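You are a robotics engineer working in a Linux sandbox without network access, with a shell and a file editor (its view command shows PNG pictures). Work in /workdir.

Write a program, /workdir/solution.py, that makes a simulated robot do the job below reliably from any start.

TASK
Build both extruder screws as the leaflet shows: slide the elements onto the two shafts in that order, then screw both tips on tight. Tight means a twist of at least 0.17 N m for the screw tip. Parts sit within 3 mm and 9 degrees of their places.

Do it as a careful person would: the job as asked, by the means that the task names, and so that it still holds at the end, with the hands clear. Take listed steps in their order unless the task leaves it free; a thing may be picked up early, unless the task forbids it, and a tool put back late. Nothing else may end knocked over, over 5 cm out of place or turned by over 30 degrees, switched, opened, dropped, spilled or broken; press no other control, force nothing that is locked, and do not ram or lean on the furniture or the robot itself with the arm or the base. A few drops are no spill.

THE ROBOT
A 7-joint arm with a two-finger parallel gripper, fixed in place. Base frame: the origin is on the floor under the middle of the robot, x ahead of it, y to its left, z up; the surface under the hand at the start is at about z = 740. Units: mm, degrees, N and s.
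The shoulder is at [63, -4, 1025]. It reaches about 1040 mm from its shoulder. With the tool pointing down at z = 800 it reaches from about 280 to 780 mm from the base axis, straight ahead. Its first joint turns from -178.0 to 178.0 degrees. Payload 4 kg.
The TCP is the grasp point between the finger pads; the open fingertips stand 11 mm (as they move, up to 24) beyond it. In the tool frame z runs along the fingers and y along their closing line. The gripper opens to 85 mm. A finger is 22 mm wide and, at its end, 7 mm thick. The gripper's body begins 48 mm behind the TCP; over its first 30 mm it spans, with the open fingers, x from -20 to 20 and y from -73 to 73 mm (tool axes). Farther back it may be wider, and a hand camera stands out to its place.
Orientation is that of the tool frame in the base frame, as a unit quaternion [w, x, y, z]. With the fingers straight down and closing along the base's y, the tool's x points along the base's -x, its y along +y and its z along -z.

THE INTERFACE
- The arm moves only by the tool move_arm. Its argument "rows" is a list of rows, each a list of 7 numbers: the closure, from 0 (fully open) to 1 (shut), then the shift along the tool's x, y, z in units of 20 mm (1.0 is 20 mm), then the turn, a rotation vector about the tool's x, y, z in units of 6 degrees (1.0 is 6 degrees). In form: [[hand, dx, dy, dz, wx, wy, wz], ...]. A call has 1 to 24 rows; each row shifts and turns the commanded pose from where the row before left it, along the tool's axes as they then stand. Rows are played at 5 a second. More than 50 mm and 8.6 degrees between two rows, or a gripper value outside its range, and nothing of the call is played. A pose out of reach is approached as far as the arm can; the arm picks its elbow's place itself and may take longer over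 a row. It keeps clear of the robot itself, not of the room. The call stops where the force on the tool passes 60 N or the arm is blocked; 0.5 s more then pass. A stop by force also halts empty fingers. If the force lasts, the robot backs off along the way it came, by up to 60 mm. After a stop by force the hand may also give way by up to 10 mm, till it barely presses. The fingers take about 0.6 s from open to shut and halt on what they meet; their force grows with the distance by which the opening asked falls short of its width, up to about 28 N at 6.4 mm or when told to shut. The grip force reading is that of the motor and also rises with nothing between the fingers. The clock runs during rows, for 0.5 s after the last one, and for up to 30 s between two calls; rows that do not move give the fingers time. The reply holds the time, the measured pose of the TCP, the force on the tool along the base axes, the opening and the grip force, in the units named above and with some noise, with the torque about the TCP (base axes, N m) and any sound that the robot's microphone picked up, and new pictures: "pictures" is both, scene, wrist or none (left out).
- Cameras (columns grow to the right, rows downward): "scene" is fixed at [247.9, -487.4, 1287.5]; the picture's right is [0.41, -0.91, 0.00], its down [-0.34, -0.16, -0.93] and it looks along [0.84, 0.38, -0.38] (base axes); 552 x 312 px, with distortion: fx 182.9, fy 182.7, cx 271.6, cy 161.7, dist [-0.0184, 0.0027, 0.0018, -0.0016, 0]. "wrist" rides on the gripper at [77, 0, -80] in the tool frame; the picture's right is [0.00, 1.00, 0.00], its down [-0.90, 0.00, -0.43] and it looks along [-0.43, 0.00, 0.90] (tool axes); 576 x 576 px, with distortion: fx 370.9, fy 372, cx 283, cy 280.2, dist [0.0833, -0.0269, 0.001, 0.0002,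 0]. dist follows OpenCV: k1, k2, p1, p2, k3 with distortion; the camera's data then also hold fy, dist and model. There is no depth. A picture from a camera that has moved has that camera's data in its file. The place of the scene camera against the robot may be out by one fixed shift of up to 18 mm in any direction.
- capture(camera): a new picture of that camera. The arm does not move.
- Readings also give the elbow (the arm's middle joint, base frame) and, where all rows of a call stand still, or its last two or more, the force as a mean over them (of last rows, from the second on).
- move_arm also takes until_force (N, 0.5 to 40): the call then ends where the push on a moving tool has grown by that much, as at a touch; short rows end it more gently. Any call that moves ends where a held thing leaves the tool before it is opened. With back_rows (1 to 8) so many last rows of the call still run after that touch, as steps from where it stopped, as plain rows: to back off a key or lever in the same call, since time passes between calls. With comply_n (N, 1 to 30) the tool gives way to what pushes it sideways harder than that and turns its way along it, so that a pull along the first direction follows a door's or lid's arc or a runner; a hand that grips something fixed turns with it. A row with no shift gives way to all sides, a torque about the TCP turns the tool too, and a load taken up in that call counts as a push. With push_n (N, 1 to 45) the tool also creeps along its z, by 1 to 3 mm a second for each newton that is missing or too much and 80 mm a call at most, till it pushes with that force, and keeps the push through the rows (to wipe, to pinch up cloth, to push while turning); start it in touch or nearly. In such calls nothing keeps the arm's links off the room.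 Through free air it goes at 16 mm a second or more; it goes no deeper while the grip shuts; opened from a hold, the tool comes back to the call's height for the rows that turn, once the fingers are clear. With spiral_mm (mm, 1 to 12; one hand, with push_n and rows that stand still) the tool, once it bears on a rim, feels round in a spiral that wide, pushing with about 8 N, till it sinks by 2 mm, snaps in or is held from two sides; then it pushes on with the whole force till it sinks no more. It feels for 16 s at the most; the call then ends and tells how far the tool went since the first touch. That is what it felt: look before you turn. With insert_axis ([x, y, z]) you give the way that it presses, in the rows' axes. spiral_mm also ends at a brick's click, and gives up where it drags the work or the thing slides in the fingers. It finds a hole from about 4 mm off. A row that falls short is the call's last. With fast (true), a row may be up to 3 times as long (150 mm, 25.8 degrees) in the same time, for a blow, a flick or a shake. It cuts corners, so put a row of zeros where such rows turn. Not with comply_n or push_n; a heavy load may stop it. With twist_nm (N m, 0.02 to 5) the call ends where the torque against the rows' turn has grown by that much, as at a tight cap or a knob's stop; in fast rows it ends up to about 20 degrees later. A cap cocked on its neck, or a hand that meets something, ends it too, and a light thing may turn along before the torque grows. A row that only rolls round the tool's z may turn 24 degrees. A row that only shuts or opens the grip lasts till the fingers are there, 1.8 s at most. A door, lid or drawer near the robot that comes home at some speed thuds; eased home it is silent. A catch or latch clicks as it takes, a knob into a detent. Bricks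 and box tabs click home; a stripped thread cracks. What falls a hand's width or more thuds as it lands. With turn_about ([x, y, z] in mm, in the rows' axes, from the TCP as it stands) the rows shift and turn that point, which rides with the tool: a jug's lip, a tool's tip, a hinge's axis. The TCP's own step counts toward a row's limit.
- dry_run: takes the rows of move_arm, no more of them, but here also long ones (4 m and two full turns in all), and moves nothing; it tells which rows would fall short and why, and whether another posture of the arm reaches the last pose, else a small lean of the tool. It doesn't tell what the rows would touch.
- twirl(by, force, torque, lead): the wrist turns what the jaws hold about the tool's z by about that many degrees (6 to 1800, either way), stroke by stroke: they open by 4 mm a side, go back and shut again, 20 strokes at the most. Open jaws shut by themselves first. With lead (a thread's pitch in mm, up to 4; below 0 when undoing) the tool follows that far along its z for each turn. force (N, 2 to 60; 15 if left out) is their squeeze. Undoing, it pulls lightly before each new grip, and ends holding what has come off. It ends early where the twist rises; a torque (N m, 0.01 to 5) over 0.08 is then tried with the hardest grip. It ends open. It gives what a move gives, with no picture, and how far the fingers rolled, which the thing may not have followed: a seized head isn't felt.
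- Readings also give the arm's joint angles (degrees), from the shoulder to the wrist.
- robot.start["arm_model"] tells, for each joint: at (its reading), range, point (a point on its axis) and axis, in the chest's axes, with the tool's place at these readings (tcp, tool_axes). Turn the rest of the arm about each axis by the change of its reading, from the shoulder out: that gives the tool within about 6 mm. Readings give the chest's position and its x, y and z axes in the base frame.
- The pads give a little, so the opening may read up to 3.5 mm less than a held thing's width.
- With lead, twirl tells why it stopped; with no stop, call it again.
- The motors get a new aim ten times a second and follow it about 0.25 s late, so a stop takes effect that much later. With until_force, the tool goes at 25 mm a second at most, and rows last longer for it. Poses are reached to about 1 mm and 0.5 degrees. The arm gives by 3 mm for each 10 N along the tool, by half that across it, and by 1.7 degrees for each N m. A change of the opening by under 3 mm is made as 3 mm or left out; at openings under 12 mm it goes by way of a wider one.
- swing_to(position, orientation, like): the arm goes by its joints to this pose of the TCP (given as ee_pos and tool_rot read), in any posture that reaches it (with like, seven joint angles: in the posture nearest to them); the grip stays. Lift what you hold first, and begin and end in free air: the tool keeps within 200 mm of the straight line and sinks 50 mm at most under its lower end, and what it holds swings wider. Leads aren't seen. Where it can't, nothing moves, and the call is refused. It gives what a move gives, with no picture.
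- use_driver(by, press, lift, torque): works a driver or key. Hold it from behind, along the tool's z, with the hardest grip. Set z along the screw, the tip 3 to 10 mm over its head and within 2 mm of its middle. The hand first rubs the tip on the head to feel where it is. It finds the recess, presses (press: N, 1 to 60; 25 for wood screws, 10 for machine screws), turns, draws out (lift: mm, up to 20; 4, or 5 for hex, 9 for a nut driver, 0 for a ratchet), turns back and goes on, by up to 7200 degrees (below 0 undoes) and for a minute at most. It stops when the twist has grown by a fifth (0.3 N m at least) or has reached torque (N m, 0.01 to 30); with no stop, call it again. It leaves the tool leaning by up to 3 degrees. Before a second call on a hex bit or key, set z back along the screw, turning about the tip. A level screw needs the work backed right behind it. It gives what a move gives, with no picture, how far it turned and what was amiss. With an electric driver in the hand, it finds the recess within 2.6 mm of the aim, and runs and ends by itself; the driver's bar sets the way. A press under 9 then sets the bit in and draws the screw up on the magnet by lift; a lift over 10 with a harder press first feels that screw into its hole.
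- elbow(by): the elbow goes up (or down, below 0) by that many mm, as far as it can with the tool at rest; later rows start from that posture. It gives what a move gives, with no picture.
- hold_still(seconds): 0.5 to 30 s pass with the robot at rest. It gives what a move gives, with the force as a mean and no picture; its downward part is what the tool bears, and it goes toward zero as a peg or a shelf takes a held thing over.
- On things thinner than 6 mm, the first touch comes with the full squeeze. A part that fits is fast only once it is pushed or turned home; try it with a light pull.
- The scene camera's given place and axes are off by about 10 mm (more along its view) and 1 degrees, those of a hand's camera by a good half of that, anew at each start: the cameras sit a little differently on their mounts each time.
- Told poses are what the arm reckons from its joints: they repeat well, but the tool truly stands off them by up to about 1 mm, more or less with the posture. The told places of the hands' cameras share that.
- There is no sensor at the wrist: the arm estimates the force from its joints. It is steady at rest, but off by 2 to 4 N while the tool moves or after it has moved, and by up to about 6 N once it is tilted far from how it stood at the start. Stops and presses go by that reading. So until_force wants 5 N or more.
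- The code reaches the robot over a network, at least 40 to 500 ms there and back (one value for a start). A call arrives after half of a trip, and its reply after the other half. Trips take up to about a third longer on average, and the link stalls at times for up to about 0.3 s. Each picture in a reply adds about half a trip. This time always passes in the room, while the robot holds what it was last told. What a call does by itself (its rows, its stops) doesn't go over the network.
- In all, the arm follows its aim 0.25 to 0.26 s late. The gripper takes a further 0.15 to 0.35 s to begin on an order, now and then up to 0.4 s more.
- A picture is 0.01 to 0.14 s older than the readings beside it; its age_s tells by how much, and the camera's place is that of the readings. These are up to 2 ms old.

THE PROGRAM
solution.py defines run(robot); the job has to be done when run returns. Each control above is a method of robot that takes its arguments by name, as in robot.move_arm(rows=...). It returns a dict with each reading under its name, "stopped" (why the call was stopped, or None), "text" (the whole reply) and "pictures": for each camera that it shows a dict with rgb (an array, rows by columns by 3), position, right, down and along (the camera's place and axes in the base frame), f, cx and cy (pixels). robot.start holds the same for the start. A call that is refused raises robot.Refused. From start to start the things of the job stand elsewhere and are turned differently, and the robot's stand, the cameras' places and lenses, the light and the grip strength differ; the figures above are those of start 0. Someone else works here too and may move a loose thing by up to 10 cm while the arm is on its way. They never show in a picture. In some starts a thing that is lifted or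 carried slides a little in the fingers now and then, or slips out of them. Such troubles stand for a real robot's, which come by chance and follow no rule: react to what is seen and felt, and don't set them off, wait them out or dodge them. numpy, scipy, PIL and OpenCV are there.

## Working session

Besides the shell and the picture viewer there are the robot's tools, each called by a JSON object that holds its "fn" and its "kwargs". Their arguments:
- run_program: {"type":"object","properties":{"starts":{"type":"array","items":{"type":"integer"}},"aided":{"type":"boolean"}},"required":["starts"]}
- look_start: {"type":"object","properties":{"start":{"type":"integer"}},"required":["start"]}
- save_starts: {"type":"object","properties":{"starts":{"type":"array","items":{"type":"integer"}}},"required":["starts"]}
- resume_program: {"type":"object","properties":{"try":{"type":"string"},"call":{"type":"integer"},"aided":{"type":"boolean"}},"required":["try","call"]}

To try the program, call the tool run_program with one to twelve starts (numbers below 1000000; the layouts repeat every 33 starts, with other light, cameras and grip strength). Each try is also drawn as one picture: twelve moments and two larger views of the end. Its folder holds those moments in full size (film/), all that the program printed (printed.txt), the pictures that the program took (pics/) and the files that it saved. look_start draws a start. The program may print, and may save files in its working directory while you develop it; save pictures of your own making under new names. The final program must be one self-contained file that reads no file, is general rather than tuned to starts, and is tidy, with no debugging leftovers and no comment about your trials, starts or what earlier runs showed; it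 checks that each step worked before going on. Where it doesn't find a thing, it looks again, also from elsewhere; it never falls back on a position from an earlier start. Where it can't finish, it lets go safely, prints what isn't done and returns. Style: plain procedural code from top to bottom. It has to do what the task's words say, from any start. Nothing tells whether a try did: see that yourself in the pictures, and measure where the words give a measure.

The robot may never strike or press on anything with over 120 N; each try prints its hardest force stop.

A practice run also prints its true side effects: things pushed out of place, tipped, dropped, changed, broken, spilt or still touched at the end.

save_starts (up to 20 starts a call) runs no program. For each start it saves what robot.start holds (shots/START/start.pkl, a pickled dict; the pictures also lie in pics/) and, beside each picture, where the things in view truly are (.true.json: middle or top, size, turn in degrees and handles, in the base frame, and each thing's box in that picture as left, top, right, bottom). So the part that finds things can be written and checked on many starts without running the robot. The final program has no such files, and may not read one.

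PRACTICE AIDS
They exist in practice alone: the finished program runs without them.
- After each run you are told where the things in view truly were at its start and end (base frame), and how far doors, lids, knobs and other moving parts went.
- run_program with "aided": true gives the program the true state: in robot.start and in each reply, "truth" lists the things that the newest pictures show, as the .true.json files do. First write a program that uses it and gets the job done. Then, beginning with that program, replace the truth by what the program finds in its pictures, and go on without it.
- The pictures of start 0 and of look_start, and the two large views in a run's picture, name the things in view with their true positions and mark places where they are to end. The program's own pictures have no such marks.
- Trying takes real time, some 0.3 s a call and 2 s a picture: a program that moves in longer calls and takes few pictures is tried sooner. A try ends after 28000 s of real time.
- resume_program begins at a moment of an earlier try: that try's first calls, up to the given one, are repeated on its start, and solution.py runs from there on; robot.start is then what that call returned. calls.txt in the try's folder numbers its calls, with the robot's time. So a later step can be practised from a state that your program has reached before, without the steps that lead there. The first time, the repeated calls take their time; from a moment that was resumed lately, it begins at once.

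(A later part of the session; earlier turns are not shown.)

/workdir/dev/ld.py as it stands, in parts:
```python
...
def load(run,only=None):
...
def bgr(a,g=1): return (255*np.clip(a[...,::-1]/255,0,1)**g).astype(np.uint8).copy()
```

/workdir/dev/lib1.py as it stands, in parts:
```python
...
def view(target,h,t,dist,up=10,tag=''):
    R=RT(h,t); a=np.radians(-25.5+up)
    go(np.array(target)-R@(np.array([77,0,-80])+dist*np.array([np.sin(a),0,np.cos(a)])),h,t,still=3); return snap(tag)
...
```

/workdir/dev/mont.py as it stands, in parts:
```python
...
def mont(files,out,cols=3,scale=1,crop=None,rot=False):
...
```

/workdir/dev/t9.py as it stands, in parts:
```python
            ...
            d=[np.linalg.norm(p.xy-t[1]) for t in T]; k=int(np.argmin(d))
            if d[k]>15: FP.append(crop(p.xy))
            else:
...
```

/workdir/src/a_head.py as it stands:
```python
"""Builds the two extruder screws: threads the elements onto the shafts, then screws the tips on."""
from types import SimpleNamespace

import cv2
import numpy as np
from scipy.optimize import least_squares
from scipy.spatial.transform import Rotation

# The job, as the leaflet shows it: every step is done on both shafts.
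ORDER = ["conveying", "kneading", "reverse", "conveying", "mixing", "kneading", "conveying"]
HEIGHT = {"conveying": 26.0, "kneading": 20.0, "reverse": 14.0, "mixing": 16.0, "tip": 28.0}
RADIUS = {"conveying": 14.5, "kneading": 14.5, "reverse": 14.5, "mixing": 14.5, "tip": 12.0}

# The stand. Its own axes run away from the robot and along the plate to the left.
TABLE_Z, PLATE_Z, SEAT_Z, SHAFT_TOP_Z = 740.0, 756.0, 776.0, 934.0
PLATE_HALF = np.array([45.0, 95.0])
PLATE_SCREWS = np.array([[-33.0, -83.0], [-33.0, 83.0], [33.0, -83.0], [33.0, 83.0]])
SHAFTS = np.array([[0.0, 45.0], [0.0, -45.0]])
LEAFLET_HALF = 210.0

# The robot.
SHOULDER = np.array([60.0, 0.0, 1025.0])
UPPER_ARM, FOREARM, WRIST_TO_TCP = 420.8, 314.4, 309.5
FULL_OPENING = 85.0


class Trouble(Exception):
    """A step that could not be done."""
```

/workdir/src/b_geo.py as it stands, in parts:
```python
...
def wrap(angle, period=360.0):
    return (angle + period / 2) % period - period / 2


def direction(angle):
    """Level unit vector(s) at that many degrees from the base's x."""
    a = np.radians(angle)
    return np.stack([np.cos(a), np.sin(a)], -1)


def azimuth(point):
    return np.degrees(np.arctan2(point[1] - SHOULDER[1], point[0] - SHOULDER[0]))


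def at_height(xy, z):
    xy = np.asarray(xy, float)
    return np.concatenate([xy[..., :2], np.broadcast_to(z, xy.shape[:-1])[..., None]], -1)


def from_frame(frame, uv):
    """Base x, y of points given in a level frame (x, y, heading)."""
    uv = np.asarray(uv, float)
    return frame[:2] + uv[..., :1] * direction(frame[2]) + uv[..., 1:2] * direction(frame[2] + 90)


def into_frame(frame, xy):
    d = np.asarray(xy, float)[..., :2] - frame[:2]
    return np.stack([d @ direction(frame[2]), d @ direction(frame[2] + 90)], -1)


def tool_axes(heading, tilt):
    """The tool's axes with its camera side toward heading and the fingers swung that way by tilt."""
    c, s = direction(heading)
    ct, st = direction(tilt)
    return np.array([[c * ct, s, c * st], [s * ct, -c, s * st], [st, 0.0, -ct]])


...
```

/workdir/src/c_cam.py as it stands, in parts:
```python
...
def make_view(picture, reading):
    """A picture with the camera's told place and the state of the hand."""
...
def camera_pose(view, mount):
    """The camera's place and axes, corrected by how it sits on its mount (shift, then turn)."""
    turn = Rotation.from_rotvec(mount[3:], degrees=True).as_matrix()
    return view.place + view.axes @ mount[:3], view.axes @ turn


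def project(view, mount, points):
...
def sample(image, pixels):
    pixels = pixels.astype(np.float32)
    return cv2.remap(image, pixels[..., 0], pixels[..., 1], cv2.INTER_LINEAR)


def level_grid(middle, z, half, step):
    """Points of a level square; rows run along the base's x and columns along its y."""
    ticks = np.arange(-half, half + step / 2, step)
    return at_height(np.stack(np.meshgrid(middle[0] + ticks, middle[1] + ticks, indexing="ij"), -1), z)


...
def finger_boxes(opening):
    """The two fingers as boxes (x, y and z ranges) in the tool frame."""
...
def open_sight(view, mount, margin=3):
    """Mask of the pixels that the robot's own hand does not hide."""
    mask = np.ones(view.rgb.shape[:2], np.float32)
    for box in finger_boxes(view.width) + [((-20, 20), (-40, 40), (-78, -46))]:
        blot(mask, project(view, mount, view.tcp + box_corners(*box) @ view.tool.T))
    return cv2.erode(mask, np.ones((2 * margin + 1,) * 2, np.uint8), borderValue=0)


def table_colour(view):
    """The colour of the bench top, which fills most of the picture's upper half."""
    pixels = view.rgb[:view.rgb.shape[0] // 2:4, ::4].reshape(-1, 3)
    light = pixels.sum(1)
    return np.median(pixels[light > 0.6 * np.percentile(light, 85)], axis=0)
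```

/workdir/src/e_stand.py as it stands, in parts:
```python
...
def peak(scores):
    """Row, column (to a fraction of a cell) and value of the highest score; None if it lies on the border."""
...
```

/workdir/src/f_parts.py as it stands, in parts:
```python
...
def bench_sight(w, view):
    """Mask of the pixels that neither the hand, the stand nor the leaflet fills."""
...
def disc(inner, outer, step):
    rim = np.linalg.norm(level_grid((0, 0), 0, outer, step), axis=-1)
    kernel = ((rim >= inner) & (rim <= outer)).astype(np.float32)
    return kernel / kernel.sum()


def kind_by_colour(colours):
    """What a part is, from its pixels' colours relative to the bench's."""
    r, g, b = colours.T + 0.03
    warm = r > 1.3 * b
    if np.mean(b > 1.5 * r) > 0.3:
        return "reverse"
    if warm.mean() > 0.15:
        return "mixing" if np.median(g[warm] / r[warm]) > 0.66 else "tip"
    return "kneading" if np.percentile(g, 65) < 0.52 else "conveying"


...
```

View /workdir/v.png

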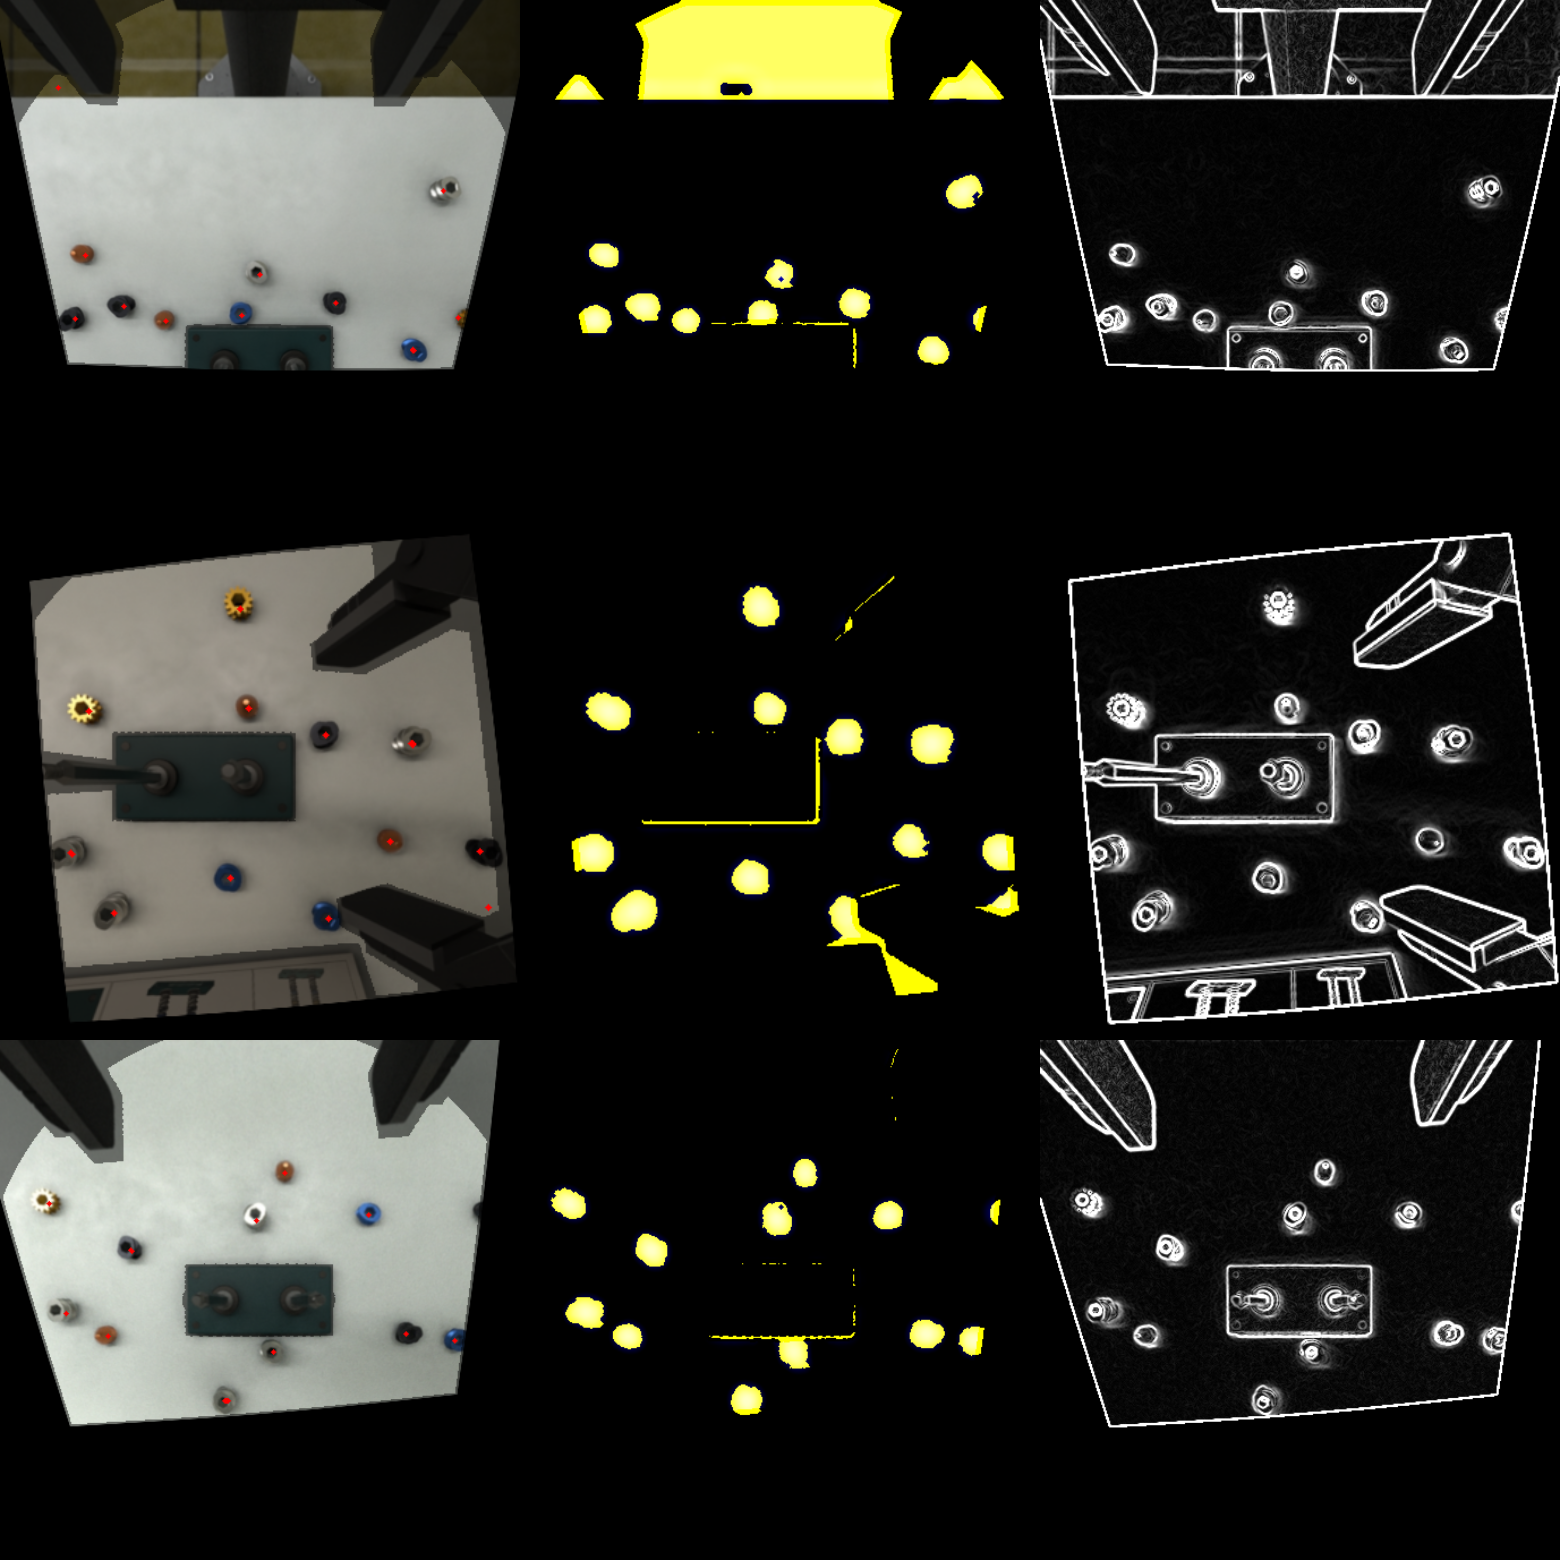

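```bash
cd /workdir; cat > src/h_plan.py <<'E'
# ---------------------------------------------------------------- choosing how to hold the hand

def box_surface(box, spacing):
    ticks = [np.linspace(low, high, int(np.ceil((high - low) / spacing)) + 1) for low, high in box]
    points = np.stack(np.meshgrid(*ticks, indexing="ij"), -1).reshape(-1, 3)
    return points[np.any(np.isclose(points[:, :, None], np.array(box, float)), axis=(1, 2))]


def finger_points(opening):
    return np.vstack([box_surface(box, 4 if box[2][1] > 0 else 8) for box in finger_boxes(opening)])


def body_points():
    """The gripper's body, the camera and the wrist, in the tool frame."""
    boxes = [((-21, 21), (-40, 40), (-80, -48)), ((-55, -30), (-20, 20), (-127, -78)),
             ((30, 100), (-20, 20), (-122, -78)), ((30, 82), (-46, 46), (-168, -132))]
    ring = 39 * direction(np.arange(0, 360, 15))
    return np.vstack([box_surface(box, 9) for box in boxes] + [at_height(ring, z) for z in np.arange(-80, -330, -10.0)])


def gap(beside, above):
    """Distance to an upright solid, from the distances beside it and above it."""
    return np.where((beside > 0) & (above > 0), np.hypot(beside, above), np.maximum(beside, above))


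def shaft_columns(w, which=(0, 1)):
    shafts = from_frame(w.stand, SHAFTS)
    return [(shafts[i], radius, top) for i in which
            for radius, top in ((17.5, SEAT_Z), (14.5, w.stack_top[i]), (7.0, SHAFT_TOP_Z))]


def clearance(w, points, columns):
    """Least distance of each set of points from the columns, the plate, the leaflet and the back of the bench."""
    x, y, z = np.moveaxis(points.astype(np.float32), -1, 0)
    u, v = np.moveaxis(np.abs(into_frame(w.stand, points)) - PLATE_HALF, -1, 0)
    least = gap(gap(u, v), z - PLATE_Z)
    u, v = np.moveaxis(into_frame(w.leaflet, points), -1, 0)
    least = np.minimum(least, gap(np.abs(v) - LEAFLET_HALF, 0.57 * (z - TABLE_Z) - 0.82 * u) - 3)
    least = np.minimum(least, np.minimum(gap(100 - u, z - 890), 180 - u))
    for xy, radius, top in columns:
        least = np.minimum(least, gap(np.hypot(x - xy[0], y - xy[1]) - radius, z - top))
    return least.min(-1)


def reach_cost(place, fingers):
    """0 where the arm takes that TCP place and finger direction with ease, inf where it cannot."""
    wrist = place - WRIST_TO_TCP * fingers - SHOULDER
    out, span = np.hypot(wrist[..., 0], wrist[..., 1]), np.linalg.norm(wrist, axis=-1)
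    rise = np.arctan2(wrist[..., 2], out)
    upper = rise + np.arccos(np.clip((UPPER_ARM ** 2 + span ** 2 - FOREARM ** 2) / (2 * UPPER_ARM * span), -1, 1))
    fore = rise - np.arccos(np.clip((FOREARM ** 2 + span ** 2 - UPPER_ARM ** 2) / (2 * FOREARM * span), -1, 1))
    along = np.sum(wrist[..., :2] * fingers[..., :2], -1) / out
    bend = np.degrees(np.arctan2(along * np.sin(fore) - fingers[..., 2] * np.cos(fore),
                                 along * np.cos(fore) + fingers[..., 2] * np.sin(fore)))
    cost = np.maximum(span - 690, 0) / 15 + np.maximum(15 - bend, 0) / 12 + np.maximum(np.degrees(upper) - 78, 0) / 6
    return np.where((span < 728) & (span > 275) & (bend < 112) & (upper < np.radians(87)), cost, np.inf)


def grasp_offset(heading, tilt, back=0.0):
    """From the foot of a part's axis to the TCP that grasps it, with the fingertips just off the bench."""
    cos, sin = direction(tilt)
    return at_height(-(12 * sin + back) * direction(heading), 2 + 24 * cos + 11 * abs(sin))


def pose_costs(xy, foot_z, headings, tilt, back):
    """TCP places, tool axes and reach costs for a part with its foot at one place, for many headings."""
    axes = np.array([tool_axes(h, tilt) for h in headings])
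    places = at_height(xy, foot_z) + grasp_offset(headings, tilt, back)
    cost = reach_cost(places, axes[:, :, 2]) + reach_cost(at_height(places, TRAVEL_Z), axes[:, :, 2])
    return places, axes, cost + ((headings - azimuth(xy)) / 75) ** 4 / 3


def tightness(room, ample):
    return np.where(room > 0.5, 12 * (np.maximum(ample - room, 0) / ample) ** 2, np.inf)


def grasp_options(w, part):
    """Every clear and reachable way to grasp an upright part, with its cost."""
    headings = azimuth(part.xy) + np.arange(-135.0, 136.0, 5.0)
    others = [(p.xy, RADIUS[p.kind] + 1, TABLE_Z + 29) for p in w.parts
              if p is not part and np.linalg.norm(p.xy - part.xy) < 130]
    opening, options = 2 * RADIUS[part.kind] + 13, []
    fingers, body = finger_points(opening), body_points()
    for tilt, tilt_cost in TILTS.items():
        for back in (0.0, 4.0) if tilt > 20 else (0.0,):
            places, axes, cost = pose_costs(part.xy, TABLE_Z, headings, tilt, back)
            ok = np.isfinite(cost)
            if ok.any():
                rooms = [clearance(w, places[ok, None] + points @ axes[ok].transpose(0, 2, 1), others + shaft_columns(w))
                         for points in (fingers, body)]
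                costs = cost[ok] + tightness(rooms[0], 9) + tightness(rooms[1] - 2, 14) + tilt_cost + back / 4
                options += [SimpleNamespace(heading=h, tilt=tilt, back=back, opening=opening, cost=c, room=min(a, b))
                            for h, c, a, b in zip(headings[ok], costs, *rooms) if np.isfinite(c)]
    return options


E
sed -i 's/^FULL_OPENING = .*/&\nTRAVEL_Z = 985.0\nTILTS = {35.0: 0.0, 28.0: 0.6, 43.0: 0.6, 21.0: 2.0, 52.0: 2.0, 12.0: 4.0, 0.0: 5.0}/' src/a_head.py
cat > dev/t11.py <<'E'
from ld import *
import time
KIND={'conveying element':'conveying','kneading block':'kneading','reverse element':'reverse','mixing element':'mixing','screw tip':'tip'}
ST=pickle.load(open('dev/stands.pkl','rb')); ST[23]=np.array([452.,-382,-45])
R=[]
for s in range(33):
    T={}
    for t in [t for c in('scene','wrist') for t in json.load(open(f'shots/{s}/pics/000_{c}.true.json'))['things']]:
        if t['name'] in KIND: T[tuple(t['centre'][:2])]=SimpleNamespace(kind=KIND[t['name']],xy=np.array(t['centre'][:2]))
    w=SimpleNamespace(stand=ST[s],parts=list(T.values()),stack_top=[776,776]); 
    umax=max([into_frame(w.stand,p.xy)[0] for p in w.parts if abs(into_frame(w.stand,p.xy)[1])<200])
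    w.leaflet=np.array([*from_frame(w.stand,[max(200,umax+45),-20]),w.stand[2]])
    for p in w.parts:
        uv=into_frame(w.stand,p.xy)
        if min(np.hypot(uv[0],abs(uv[1])-45),999)>150 and uv[0]<130 and 350<np.linalg.norm(p.xy-[60,0])<700: continue
        z={'conveying':776,'kneading':802,'reverse':822,'mixing':862,'tip':924}[p.kind]; w.stack_top=[z,z]
        t0=time.time(); O=grasp_options(w,p); dt=time.time()-t0
        b=min(O,key=lambda o:o.cost) if O else SimpleNamespace(cost=99,heading=0,tilt=0,room=0,back=0)
        R.append((b.cost,s,p.kind,np.round(uv),round(np.linalg.norm(p.xy-[60,0])),round(b.heading-azimuth(p.xy)),b.tilt,b.back,round(b.room,1),len(O)))
R.sort(key=lambda r:-r[0]); print(len(R),dt)
for r in R[:32]: print(round(r[0],1),*r[1:])
E
time python3 dev/t11.py
```

```text
315 0.09861373901367188
99 20 tip [248. 210.] 758 -16 0 0 0 0
99 23 tip [ 62. -43.] 610 48 0 0 0 0
99 25 mixing [ 219. -229.] 783 17 0 0 0 0
99 28 mixing [60. 30.] 640 2 0 0 0 0
13.7 25 reverse [ 65. -25.] 596 5 0.0 0.0 4.2 7
8.9 1 kneading [-60.  51.] 522 -5 35.0 4.0 3.5 16
7.0 12 conveying [ 71. -32.] 552 15 0.0 0.0 9.5 14
6.7 32 conveying [68. 16.] 651 5 0.0 0.0 6.8 13
5.7 8 tip [ 71. -17.] 601 -15 0.0 0.0 8.0 14
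5.2 17 conveying [76. 49.] 565 -5 0.0 0.0 14.1 49
5.1 30 kneading [ 75. -34.] 605 -25 0.0 0.0 8.6 22
5.0 4 conveying [ 80. -45.] 619 0 0.0 0.0 16.9 91
4.9 15 conveying [ 84. -21.] 714 -20 12.0 0.0 15.3 38
4.8 19 reverse [-79.  -5.] 401 40 28.0 4.0 7.6 208
4.6 3 tip [  37. -107.] 570 110 35.0 4.0 5.4 29
4.1 28 reverse [ 83. -50.] 670 50 12.0 0.0 8.7 131
4.0 7 conveying [ 76. -82.] 669 30 12.0 0.0 11.0 47
4.0 2 tip [-76.  46.] 454 35 28.0 4.0 7.2 219
3.9 15 reverse [-64. -25.] 567 0 28.0 4.0 7.0 33
3.5 23 conveying [-73.  -1.] 475 -5 21.0 0.0 10.7 135
3.1 21 reverse [ 79. -84.] 631 0 21.0 0.0 9.8 94
3.0 25 conveying [-80.  12.] 450 -45 28.0 4.0 7.6 292
3.0 1 tip [-88. -38.] 493 10 28.0 0.0 9.3 149
2.3 9 conveying [-67.  90.] 515 -30 28.0 0.0 7.6 116
2.1 12 conveying [-80.  88.] 410 -50 28.0 0.0 8.5 266
2.0 28 kneading [113.  38.] 693 30 21.0 0.0 9.4 119
2.0 31 mixing [ 86. -31.] 616 90 35.0 0.0 6.0 202
1.8 28 conveying [-78. -55.] 513 35 28.0 0.0 8.2 294
1.8 0 kneading [-81.  79.] 456 -60 35.0 4.0 7.0 366
1.6 6 kneading [-80. -46.] 509 40 28.0 0.0 8.2 339
1.3 5 conveying [-123.  -10.] 430 80 35.0 0.0 6.6 483
1.3 1 mixing [-136.  -42.] 446 50 35.0 0.0 8.9 327
real	1m56.166s
user	1m44.077s
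sys	0m11.156s
```

```bash
cd /workdir; cat > dev/t12.py <<'E'
from ld import *
D=pickle.load(open('dev/sv.pkl','rb')); ims=[]
for k in ('conveying','kneading','reverse','mixing','tip'):
    C=[]
    for run,mount,stand,T in D:
        for v in load(run)[7:]:
            cp=camera_pose(v,mount)[0]; m=open_sight(v,mount)
            for kk,xy,yaw in T:
                if kk==k and np.linalg.norm(xy-cp[:2])<110 and sample(m,project(v,mount,level_grid(xy,755,18,3))).min()>.5:
                    g=level_grid((0,0),0,20,.25); P=at_height(from_frame(np.array([*xy,yaw]),g[...,:2]),740+HEIGHT[k])
                    p=sample(v.rgb,project(v,mount,P)); C.append(bgr(p/np.percentile(p[40:120,40:120],97)*200,.7))
    print(k,len(C)); ims+=(C*3)[:10]
L=pickle.load(open('runs/006_start2/log.pkl','rb')); mount=D[1][1]
for i in (0,1,3,7,8,10,14,17,21,24):
    v=make_view(L[i][2],L[i][1]); t=min(L[i][3],key=lambda t:np.linalg.norm(np.array(t['centre'])-v.tcp))
    P=at_height(from_frame(np.array([*t['centre'][:2],t['yaw']]),g[...,:2]),t['foot_top_z'][1])
    p=sample(v.rgb,project(v,mount,P)); ims.append(bgr(p/np.percentile(p[40:120,40:120],97)*200,.7))
mont(ims,'v.png',10,1)
E
python3 dev/t12.py
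```

```text
conveying 39
kneading 15
reverse 13
mixing 6
tip 13
```

View /workdir/v.png

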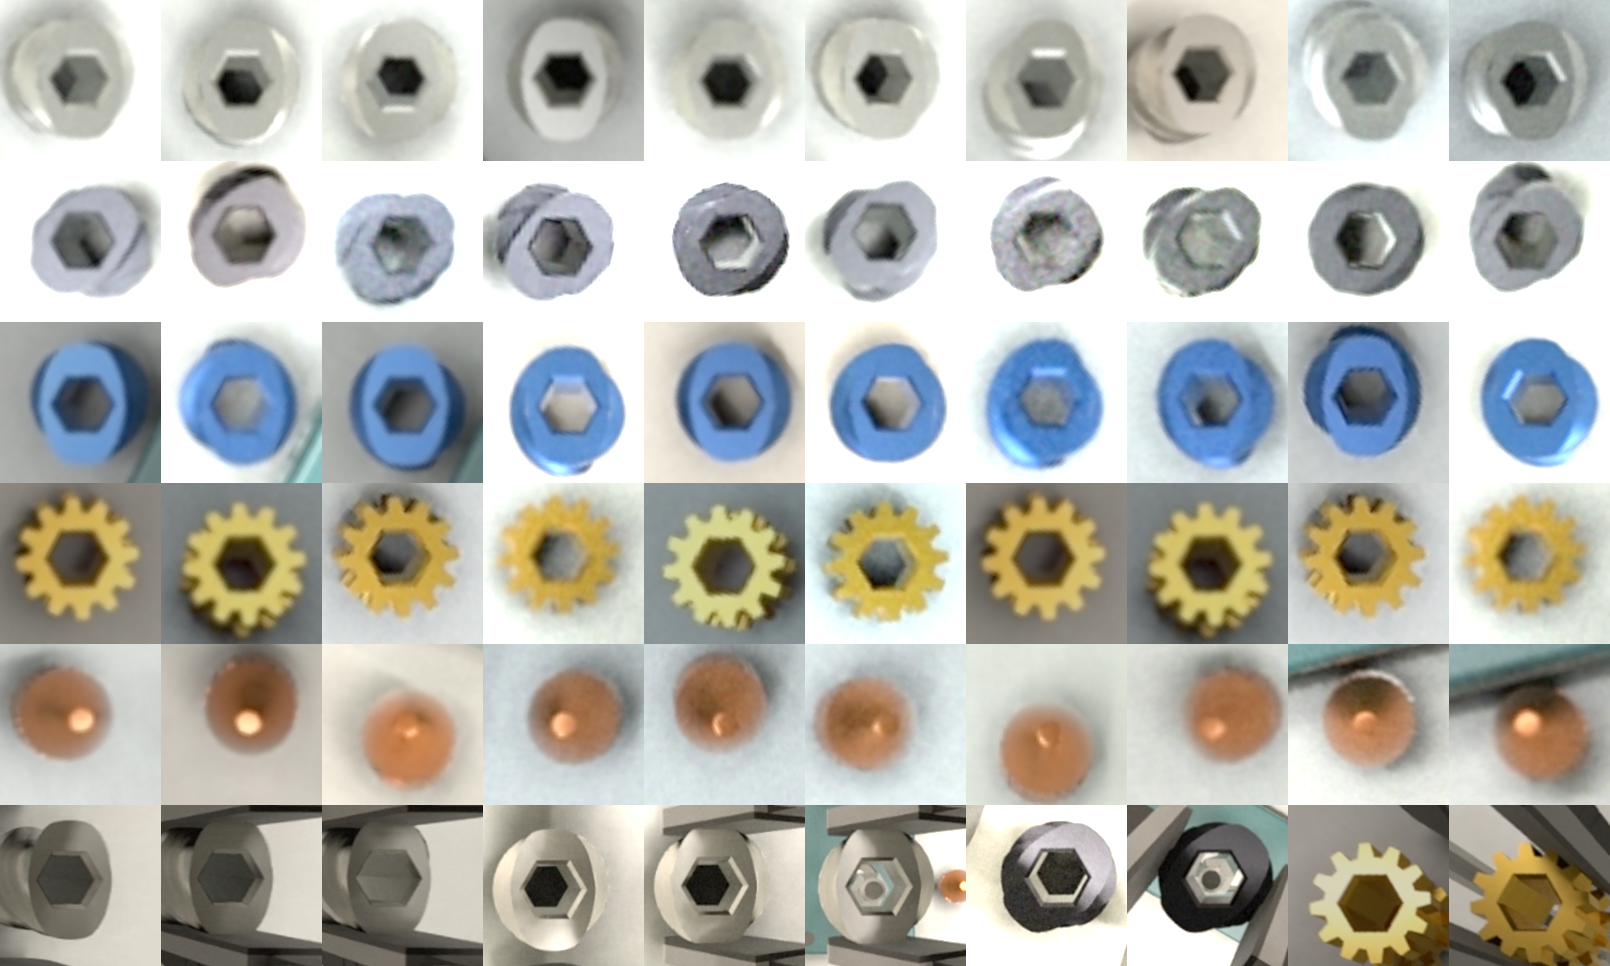

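```bash
cd /workdir; cat > src/g_fit.py <<'E'
# ---------------------------------------------------------------- measuring one part

def edge_maps(w, view, grid, step):
    """How fast each colour's logarithm changes along a grid's rows and columns, per mm."""
    pixel = np.linalg.norm(grid.mean((0, 1)) - view.place) / view.focal[0]
    rgb = cv2.GaussianBlur(sample(view.rgb, project(view, w.mount, grid)), (0, 0), max(0.5 * pixel, 0.25) / step)
    slopes = np.array(np.gradient(np.log(rgb + 8), axis=(0, 1)), np.float32) / step
    return slopes * max(1.0, pixel / 0.45)


def across(slopes, angle, length, step):
    """Strength of straight edges of a given length that face in one direction."""
    normal = direction(angle)
    offsets = level_grid((0, 0), 0, step * np.ceil(length / 2 / step + 1), step)[..., :2]
    kernel = np.maximum(1 - np.abs(offsets @ normal) / step, 0) * (np.abs(offsets @ direction(angle + 90)) < length / 2)
    mean = cv2.filter2D((normal[0] * slopes[0] + normal[1] * slopes[1]).astype(np.float32), -1, kernel / kernel.sum())
    return np.sqrt(np.mean(mean ** 2, axis=-1))


def window(image, offset, size):
    """A square of the image about its middle plus an offset (rows, columns)."""
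    middle = (np.array(image.shape) - 1) / 2 + offset
    return cv2.getRectSubPix(image, (size, size), (float(middle[1]), float(middle[0])))


def fit_bore(w, view, xy, z, reach):
    """Middle, facing (modulo 60 degrees) and distinctness of the six-sided bore in a level top face near xy."""
    place, _ = camera_pose(view, w.mount)
    step = 0.25 if place[2] - z < 220 else 0.5
    size = 2 * int(reach / step) + 1
    slopes = edge_maps(w, view, level_grid(xy, z, step * round((reach + 12) / step), step), step)
    angles = np.arange(0.0, 180.0, 3.0)
    edges = [across(slopes, angle, 6.5, step) for angle in angles]
    level = 0.04 + 2 * np.median(edges)
    sunk = (place[:2] - xy) / (place[2] - z)
    scores = np.zeros((20, size, size))
    for k, (angle, edge) in enumerate(zip(angles, edges)):
        edge = edge / (edge + level)
        for normal in direction([angle, angle + 180]):
            scores[k % 20] += window(edge, BORE_MOUTH * normal / step, size) / 9
            scores[k % 20] += window(edge, (BORE * normal + sunk) / step, size) / 18
    k = int(np.argmax(scores.max((1, 2))))
    best = peak(scores[k])
    if best is None:
        return np.array(xy), 0.0, 0.0
    i, j = np.round(best[0]).astype(int)
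    around = scores[:, i, j]
    wave = np.sum(around * np.exp(2j * np.pi * np.arange(20) / 20))
    return xy + (best[0] - size // 2) * step, np.degrees(np.angle(wave)) / 6, float(np.ptp(around))


E
sed -i 's/^RADIUS = .*/&\nBORE, BORE_MOUTH = 6.3, 7.2/' src/a_head.py
cat > dev/t13.py <<'E'
from ld import *
import time
D=pickle.load(open('dev/sv.pkl','rb')); R=[]; ims=[]; rng=np.random.default_rng(0); t0=time.time()
for run,mount,stand,T in D[:6]:
    w=SimpleNamespace(mount=mount,stand=stand,stack_top=[776,776],leaflet=None)
    for v in load(run):
        cp=camera_pose(v,mount)[0]; m=bench_sight(w,v)
        for k,xy,yaw in T:
            z=740+HEIGHT[k]; sl=np.linalg.norm(xy-cp[:2])/(cp[2]-z)
            if k!='tip' and sl<.8 and sample(m,project(v,mount,level_grid(xy,z,10,3))).min()>.5:
                c,a,s=fit_bore(w,v,xy+rng.normal(0,3,2),z,10)
                R.append((ORDER.index(k),sl,np.linalg.norm(c-xy),wrap(a-yaw,60),s))
R=np.array(R); print((time.time()-t0)/len(R))
for k in (0,1,2,4):
  for lo,hi in((0,.35),(.35,.8)):
    r=R[(R[:,0]==k)&(R[:,1]>lo)&(R[:,1]<hi)]; bad=r[:,2]>3.5
    print(ORDER[k],hi,len(r),'bad',bad.sum(),'pos',np.round(np.percentile(r[~bad,2],[50,90]),1),'yaw',np.round(np.percentile(abs(r[~bad,3]),[50,90,100]),1),'score',np.round(np.percentile(r[~bad,4],[0,10,50]),2),np.round(np.sort(r[bad,4])[-5:],2))
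L=pickle.load(open('runs/006_start2/log.pkl','rb')); w=SimpleNamespace(mount=D[1][1])
for i in (0,1,2,3,7,8,9,10,14,15,16,17,21,22,23,24):
    v=make_view(L[i][2],L[i][1]); t=min(L[i][3],key=lambda t:np.linalg.norm(np.array(t['centre'])-v.tcp))
    c,a,s=fit_bore(w,v,np.array(t['centre'][:2]),t['foot_top_z'][1],6); print(i,t['name'],np.round(c-t['centre'][:2],1),round(wrap(a-t['yaw'],60),1),round(s,2))
E
time python3 dev/t13.py
```

```text
0.12407664553602624
conveying 0.35 64 bad 0 pos [1.3 2.1] yaw [ 1.8 25.2 29.7] score [0.   0.01 0.01] []
conveying 0.8 127 bad 3 pos [1.4 2.4] yaw [ 3.7 27.5 29.5] score [0.   0.01 0.01] [0.01 0.02 0.03]
kneading 0.35 36 bad 14 pos [1.4 2.3] yaw [ 1.3  7.3 13.5] score [0.02 0.02 0.04] [0.12 0.13 0.14 0.15 0.15]
kneading 0.8 87 bad 22 pos [1.6 2.6] yaw [ 1.1 25.4 30. ] score [0.   0.01 0.01] [0.16 0.17 0.18 0.19 0.22]
reverse 0.35 31 bad 3 pos [1.2 2. ] yaw [1.7 5.4 7.7] score [0.01 0.02 0.03] [0.   0.   0.05]
reverse 0.8 38 bad 9 pos [1.4 2.1] yaw [ 0.6  8.4 12.6] score [0.   0.01 0.02] [0.09 0.1  0.1  0.11 0.15]
mixing 0.35 14 bad 0 pos [1.6 2.5] yaw [0.6 1.4 2.7] score [0.01 0.01 0.02] []
mixing 0.8 60 bad 0 pos [1.5 2.3] yaw [ 0.8  5.  21.3] score [0.   0.01 0.01] []
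0 conveying element [ 3.  -0.8] -0.8 0.12
1 conveying element [ 3.1 -1.2] 1.4 0.15
2 conveying element [ 2.8 -1.4] 2.8 0.06
3 conveying element [ 3.3 -1.8] -2.2 0.19
7 conveying element [2.  1.7] 0.9 0.19
8 conveying element [2.2 0.8] 2.9 0.22
9 conveying element [1.6 0.3] 0.2 0.13
10 conveying element [1.7 0.2] 0.9 0.29
14 kneading block [ 3.  -1.6] -0.3 0.15
15 kneading block [ 3.1 -1.2] 1.6 0.15
16 kneading block [ 2.3 -0.7] -29.1 0.15
17 kneading block [ 2.5 -0.9] 3.3 0.11
21 mixing element [4.3 1.1] 2.2 0.02
22 mixing element [4.3 1. ] 5.3 0.02
23 mixing element [3.7 0.8] 1.1 0.1
24 mixing element [3.6 2.2] -0.7 0.18
real	1m1.003s
user	1m0.680s
sys	0m0.242s
```

```bash
cd /workdir; python3 - <<'E'
s=open('src/f_parts.py').read()
a=s.index("def kind_by_colour")
s=s[:a]+'''def colour_masks(relative):
    """Which pixels have each kind's colour; relative holds colours as multiples of the bench's."""
    r, g, b = np.moveaxis(relative, -1, 0) + 0.03
    warm = r > 1.3 * b
    return {"reverse": b > 1.5 * r, "mixing": warm & (g > 0.67 * r), "tip": (r > 1.6 * b) & (g <= 0.67 * r),
            "kneading": ~warm & (b < 1.5 * r) & (r > 0.8 * g) & (g < 0.5)}


def identify(w, view, sight, xy, ground):
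    """Kind and middle of the part that lies near xy; ground is the bench's colour there."""
    step = 0.75
    grid = level_grid(xy, TABLE_Z + 10, 27, step)
    pixels = project(view, w.mount, grid)
    relative = cv2.GaussianBlur(sample(view.rgb, pixels), (0, 0), 1.0) / ground
    seen = sample(sight, pixels) > 0.99
    near = seen & (np.linalg.norm(grid[..., :2] - xy, axis=-1) < 22)
    masks = {kind: mask & near for kind, mask in colour_masks(relative).items()}
    area = {kind: mask.sum() * step ** 2 for kind, mask in masks.items()}
    kind = max(("reverse", "mixing", "tip"), key=area.get)
    if area[kind] < 110:
        body = near & (np.linalg.norm(grid[..., :2] - xy, axis=-1) < 14)
        kind = "kneading" if area["kneading"] > 330 and np.percentile(relative[body, 1], 60) < 0.52 else "conveying"
    if kind == "conveying":
        grid = level_grid(xy, TABLE_Z + HEIGHT[kind], 24, step)
        shade = np.log(sample(view.rgb, project(view, w.mount, grid)).sum(-1) + 20)
        quarters = np.array_split(direction(np.arange(0, 360, 15)), 4)
        rims = [np.mean([window(shade, 9 * d / step, 33) for d in quarter], axis=0) for quarter in quarters]
        hole = window(cv2.filter2D(shade, -1, disc(0, 6, step)), np.zeros(2), 33)
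        best = peak(np.min(rims, axis=0) + np.mean(rims, axis=0) - 2 * hole)
        return kind, xy + (best[0] - 16) * step if best else xy
    count, labels, stats, _ = cv2.connectedComponentsWithStats(masks[kind].astype(np.uint8))
    points = grid[labels == 1 + np.argmax(stats[1:, cv2.CC_STAT_AREA])][:, :2]
    hull = cv2.moments(cv2.convexHull((points - xy).astype(np.float32)))
    middle = xy + np.array([hull["m10"], hull["m01"]]) / max(hull["m00"], 1)
    place, _ = camera_pose(view, w.mount)
    return kind, middle + (place[:2] - middle) * (min(HEIGHT[kind], 20) / 2 - 10) / (place[2] - TABLE_Z - 10)


def spot_parts(w, view):
    """The parts that a view shows on the bench, and a test for places where it shows bare bench."""
    step, level = 1.5, TABLE_Z + 13
    place, _ = camera_pose(view, w.mount)
    height, sight, white = place[2] - level, bench_sight(w, view), table_colour(view)
    grid = level_grid(place, level, step * round(0.9 * height / step), step)
    pixels = project(view, w.mount, grid)
    seen = sample(sight, pixels) > 0.99
    rgb = sample(cv2.GaussianBlur(view.rgb, (0, 0), max(0.6, 220 / height)), pixels)
    filled = np.where(seen[..., None], rgb, white)
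    ground = cv2.resize(cv2.medianBlur(filled[::2, ::2].astype(np.uint8), 27), rgb.shape[1::-1]).astype(np.float32) + 1
    tint, relative = np.log(ground / white), np.log((rgb + 2) / ground)
    bench = (np.ptp(tint, axis=-1) < 0.15) & (tint.mean(-1) > -0.7)
    slope = np.hypot(*np.gradient(np.log(rgb.mean(-1) + 8))) / step
    busy = (slope > 0.035) | (np.abs(relative.mean(-1)) > 0.33) | (np.ptp(relative, axis=-1) > 0.25) | ~bench
    busy = cv2.morphologyEx((busy & seen).astype(np.float32), cv2.MORPH_CLOSE, (disc(0, 3, step) > 0).astype(np.uint8))

    def share(inner, outer):
        kernel = disc(inner, outer, step)
        visible = cv2.filter2D(seen.astype(np.float32), -1, kernel, borderType=cv2.BORDER_CONSTANT)
        return cv2.filter2D(busy * seen, -1, kernel, borderType=cv2.BORDER_CONSTANT) / (visible + 1e-3), visible

    (core, core_seen), (body, body_seen), (around, around_seen) = share(0, 10.5), share(0, 18), share(25.5, 33)
    score = core * core_seen + body * body_seen - around
    tops = (score == cv2.dilate(score, np.ones((21, 21), np.uint8))) & (core > 0.75) & (body > 0.42) & (around < 0.3)
    parts = []
    for i, j in zip(*np.nonzero(tops & bench & (body_seen > 0.8) & (around_seen > 0.5))):
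        slant = np.linalg.norm(grid[i, j, :2] - place[:2]) / height
        if slant < 0.8 and all(np.linalg.norm(grid[i, j, :2] - p.xy) > 22 for p in parts):
            kind, xy = identify(w, view, sight, grid[i, j, :2], ground[i, j])
            doubt = height / 400 + 2 * slant + 25 * (1 - body_seen[i, j])
            parts.append(SimpleNamespace(kind=kind, xy=xy, doubt=doubt))

    def is_bare(xy):
        i, j = np.round((xy - grid[0, 0, :2]) / step).astype(int)
        return 0 <= min(i, j) and max(i, j) < len(grid) and core_seen[i, j] > 0.8 and core[i, j] < 0.3

    return parts, is_bare


'''
open('src/f_parts.py','w').write(s)
s=open('src/g_fit.py').read()
a=s.index("def window"); b=s.index("def fit_bore")
win=s[a:b]; s=s[:a]+s[b:]
open('src/g_fit.py','w').write(s)
s=open('src/c_cam.py').read()
s=s.replace("def level_grid",win+"def level_grid")
open('src/c_cam.py','w').write(s)
E
sed -i 's/for lo,hi in((0,4).*/for lo,hi in((0,1.5),(1.5,2),(2,2.7),(2.7,4),(4,20)):/' dev/t9.py; sed -i 's/if d\[k\]>15: FP/if d[k]>5: FP/' dev/t9.py; python3 dev/t9.py
```

```text
runs/016_start15 leaflet [201. -23.] -3 [] 1.2 minhits [2 3 4] 0.17
runs/016_start2 leaflet [208. -46.] 5 [] 1.2 minhits [1 1 2] 0.17
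runs/017_start10 leaflet [215.  32.] 1 [] 1.0 minhits [1 1 1] 0.15
runs/017_start17 leaflet [192. -42.] 3 [(array([98.,  1.]), 3.0, [420.0, 193.0, 265.0])] 1.0 minhits [1 1 2] 0.17
runs/017_start20 leaflet [222. -68.] 0 [(array([99.,  4.]), -1.0, [420.0, 193.0, 265.0])] 1.0 minhits [1 2 3] 0.16
runs/017_start23 leaflet [208. -72.] -1 [] 1.0 minhits [1 2 3] 0.17
runs/017_start26 leaflet [211.  31.] 3 [] 1.1 minhits [1 2 4] 0.16
runs/017_start32 leaflet [214. -60.] 1 [] 1.0 [tip as mixing]minhits [1 1 2] 0.16
runs/017_start4 leaflet [189.  -7.] -1 [] 1.0 minhits [1 2 2] 0.17
runs/017_start9 leaflet [214. -45.] 3 [] 1.0 minhits [1 1 2] 0.16
811 67 0 1
0 1.5 190 [1.6 2.7 3.8]
1.5 2 415 [1.7 3.3 4.6]
2 2.7 292 [1.6 3.5 4.8]
2.7 4 26 [2.3 4.2 4.7]
4 20 34 [3.1 4.7 4.8]
```

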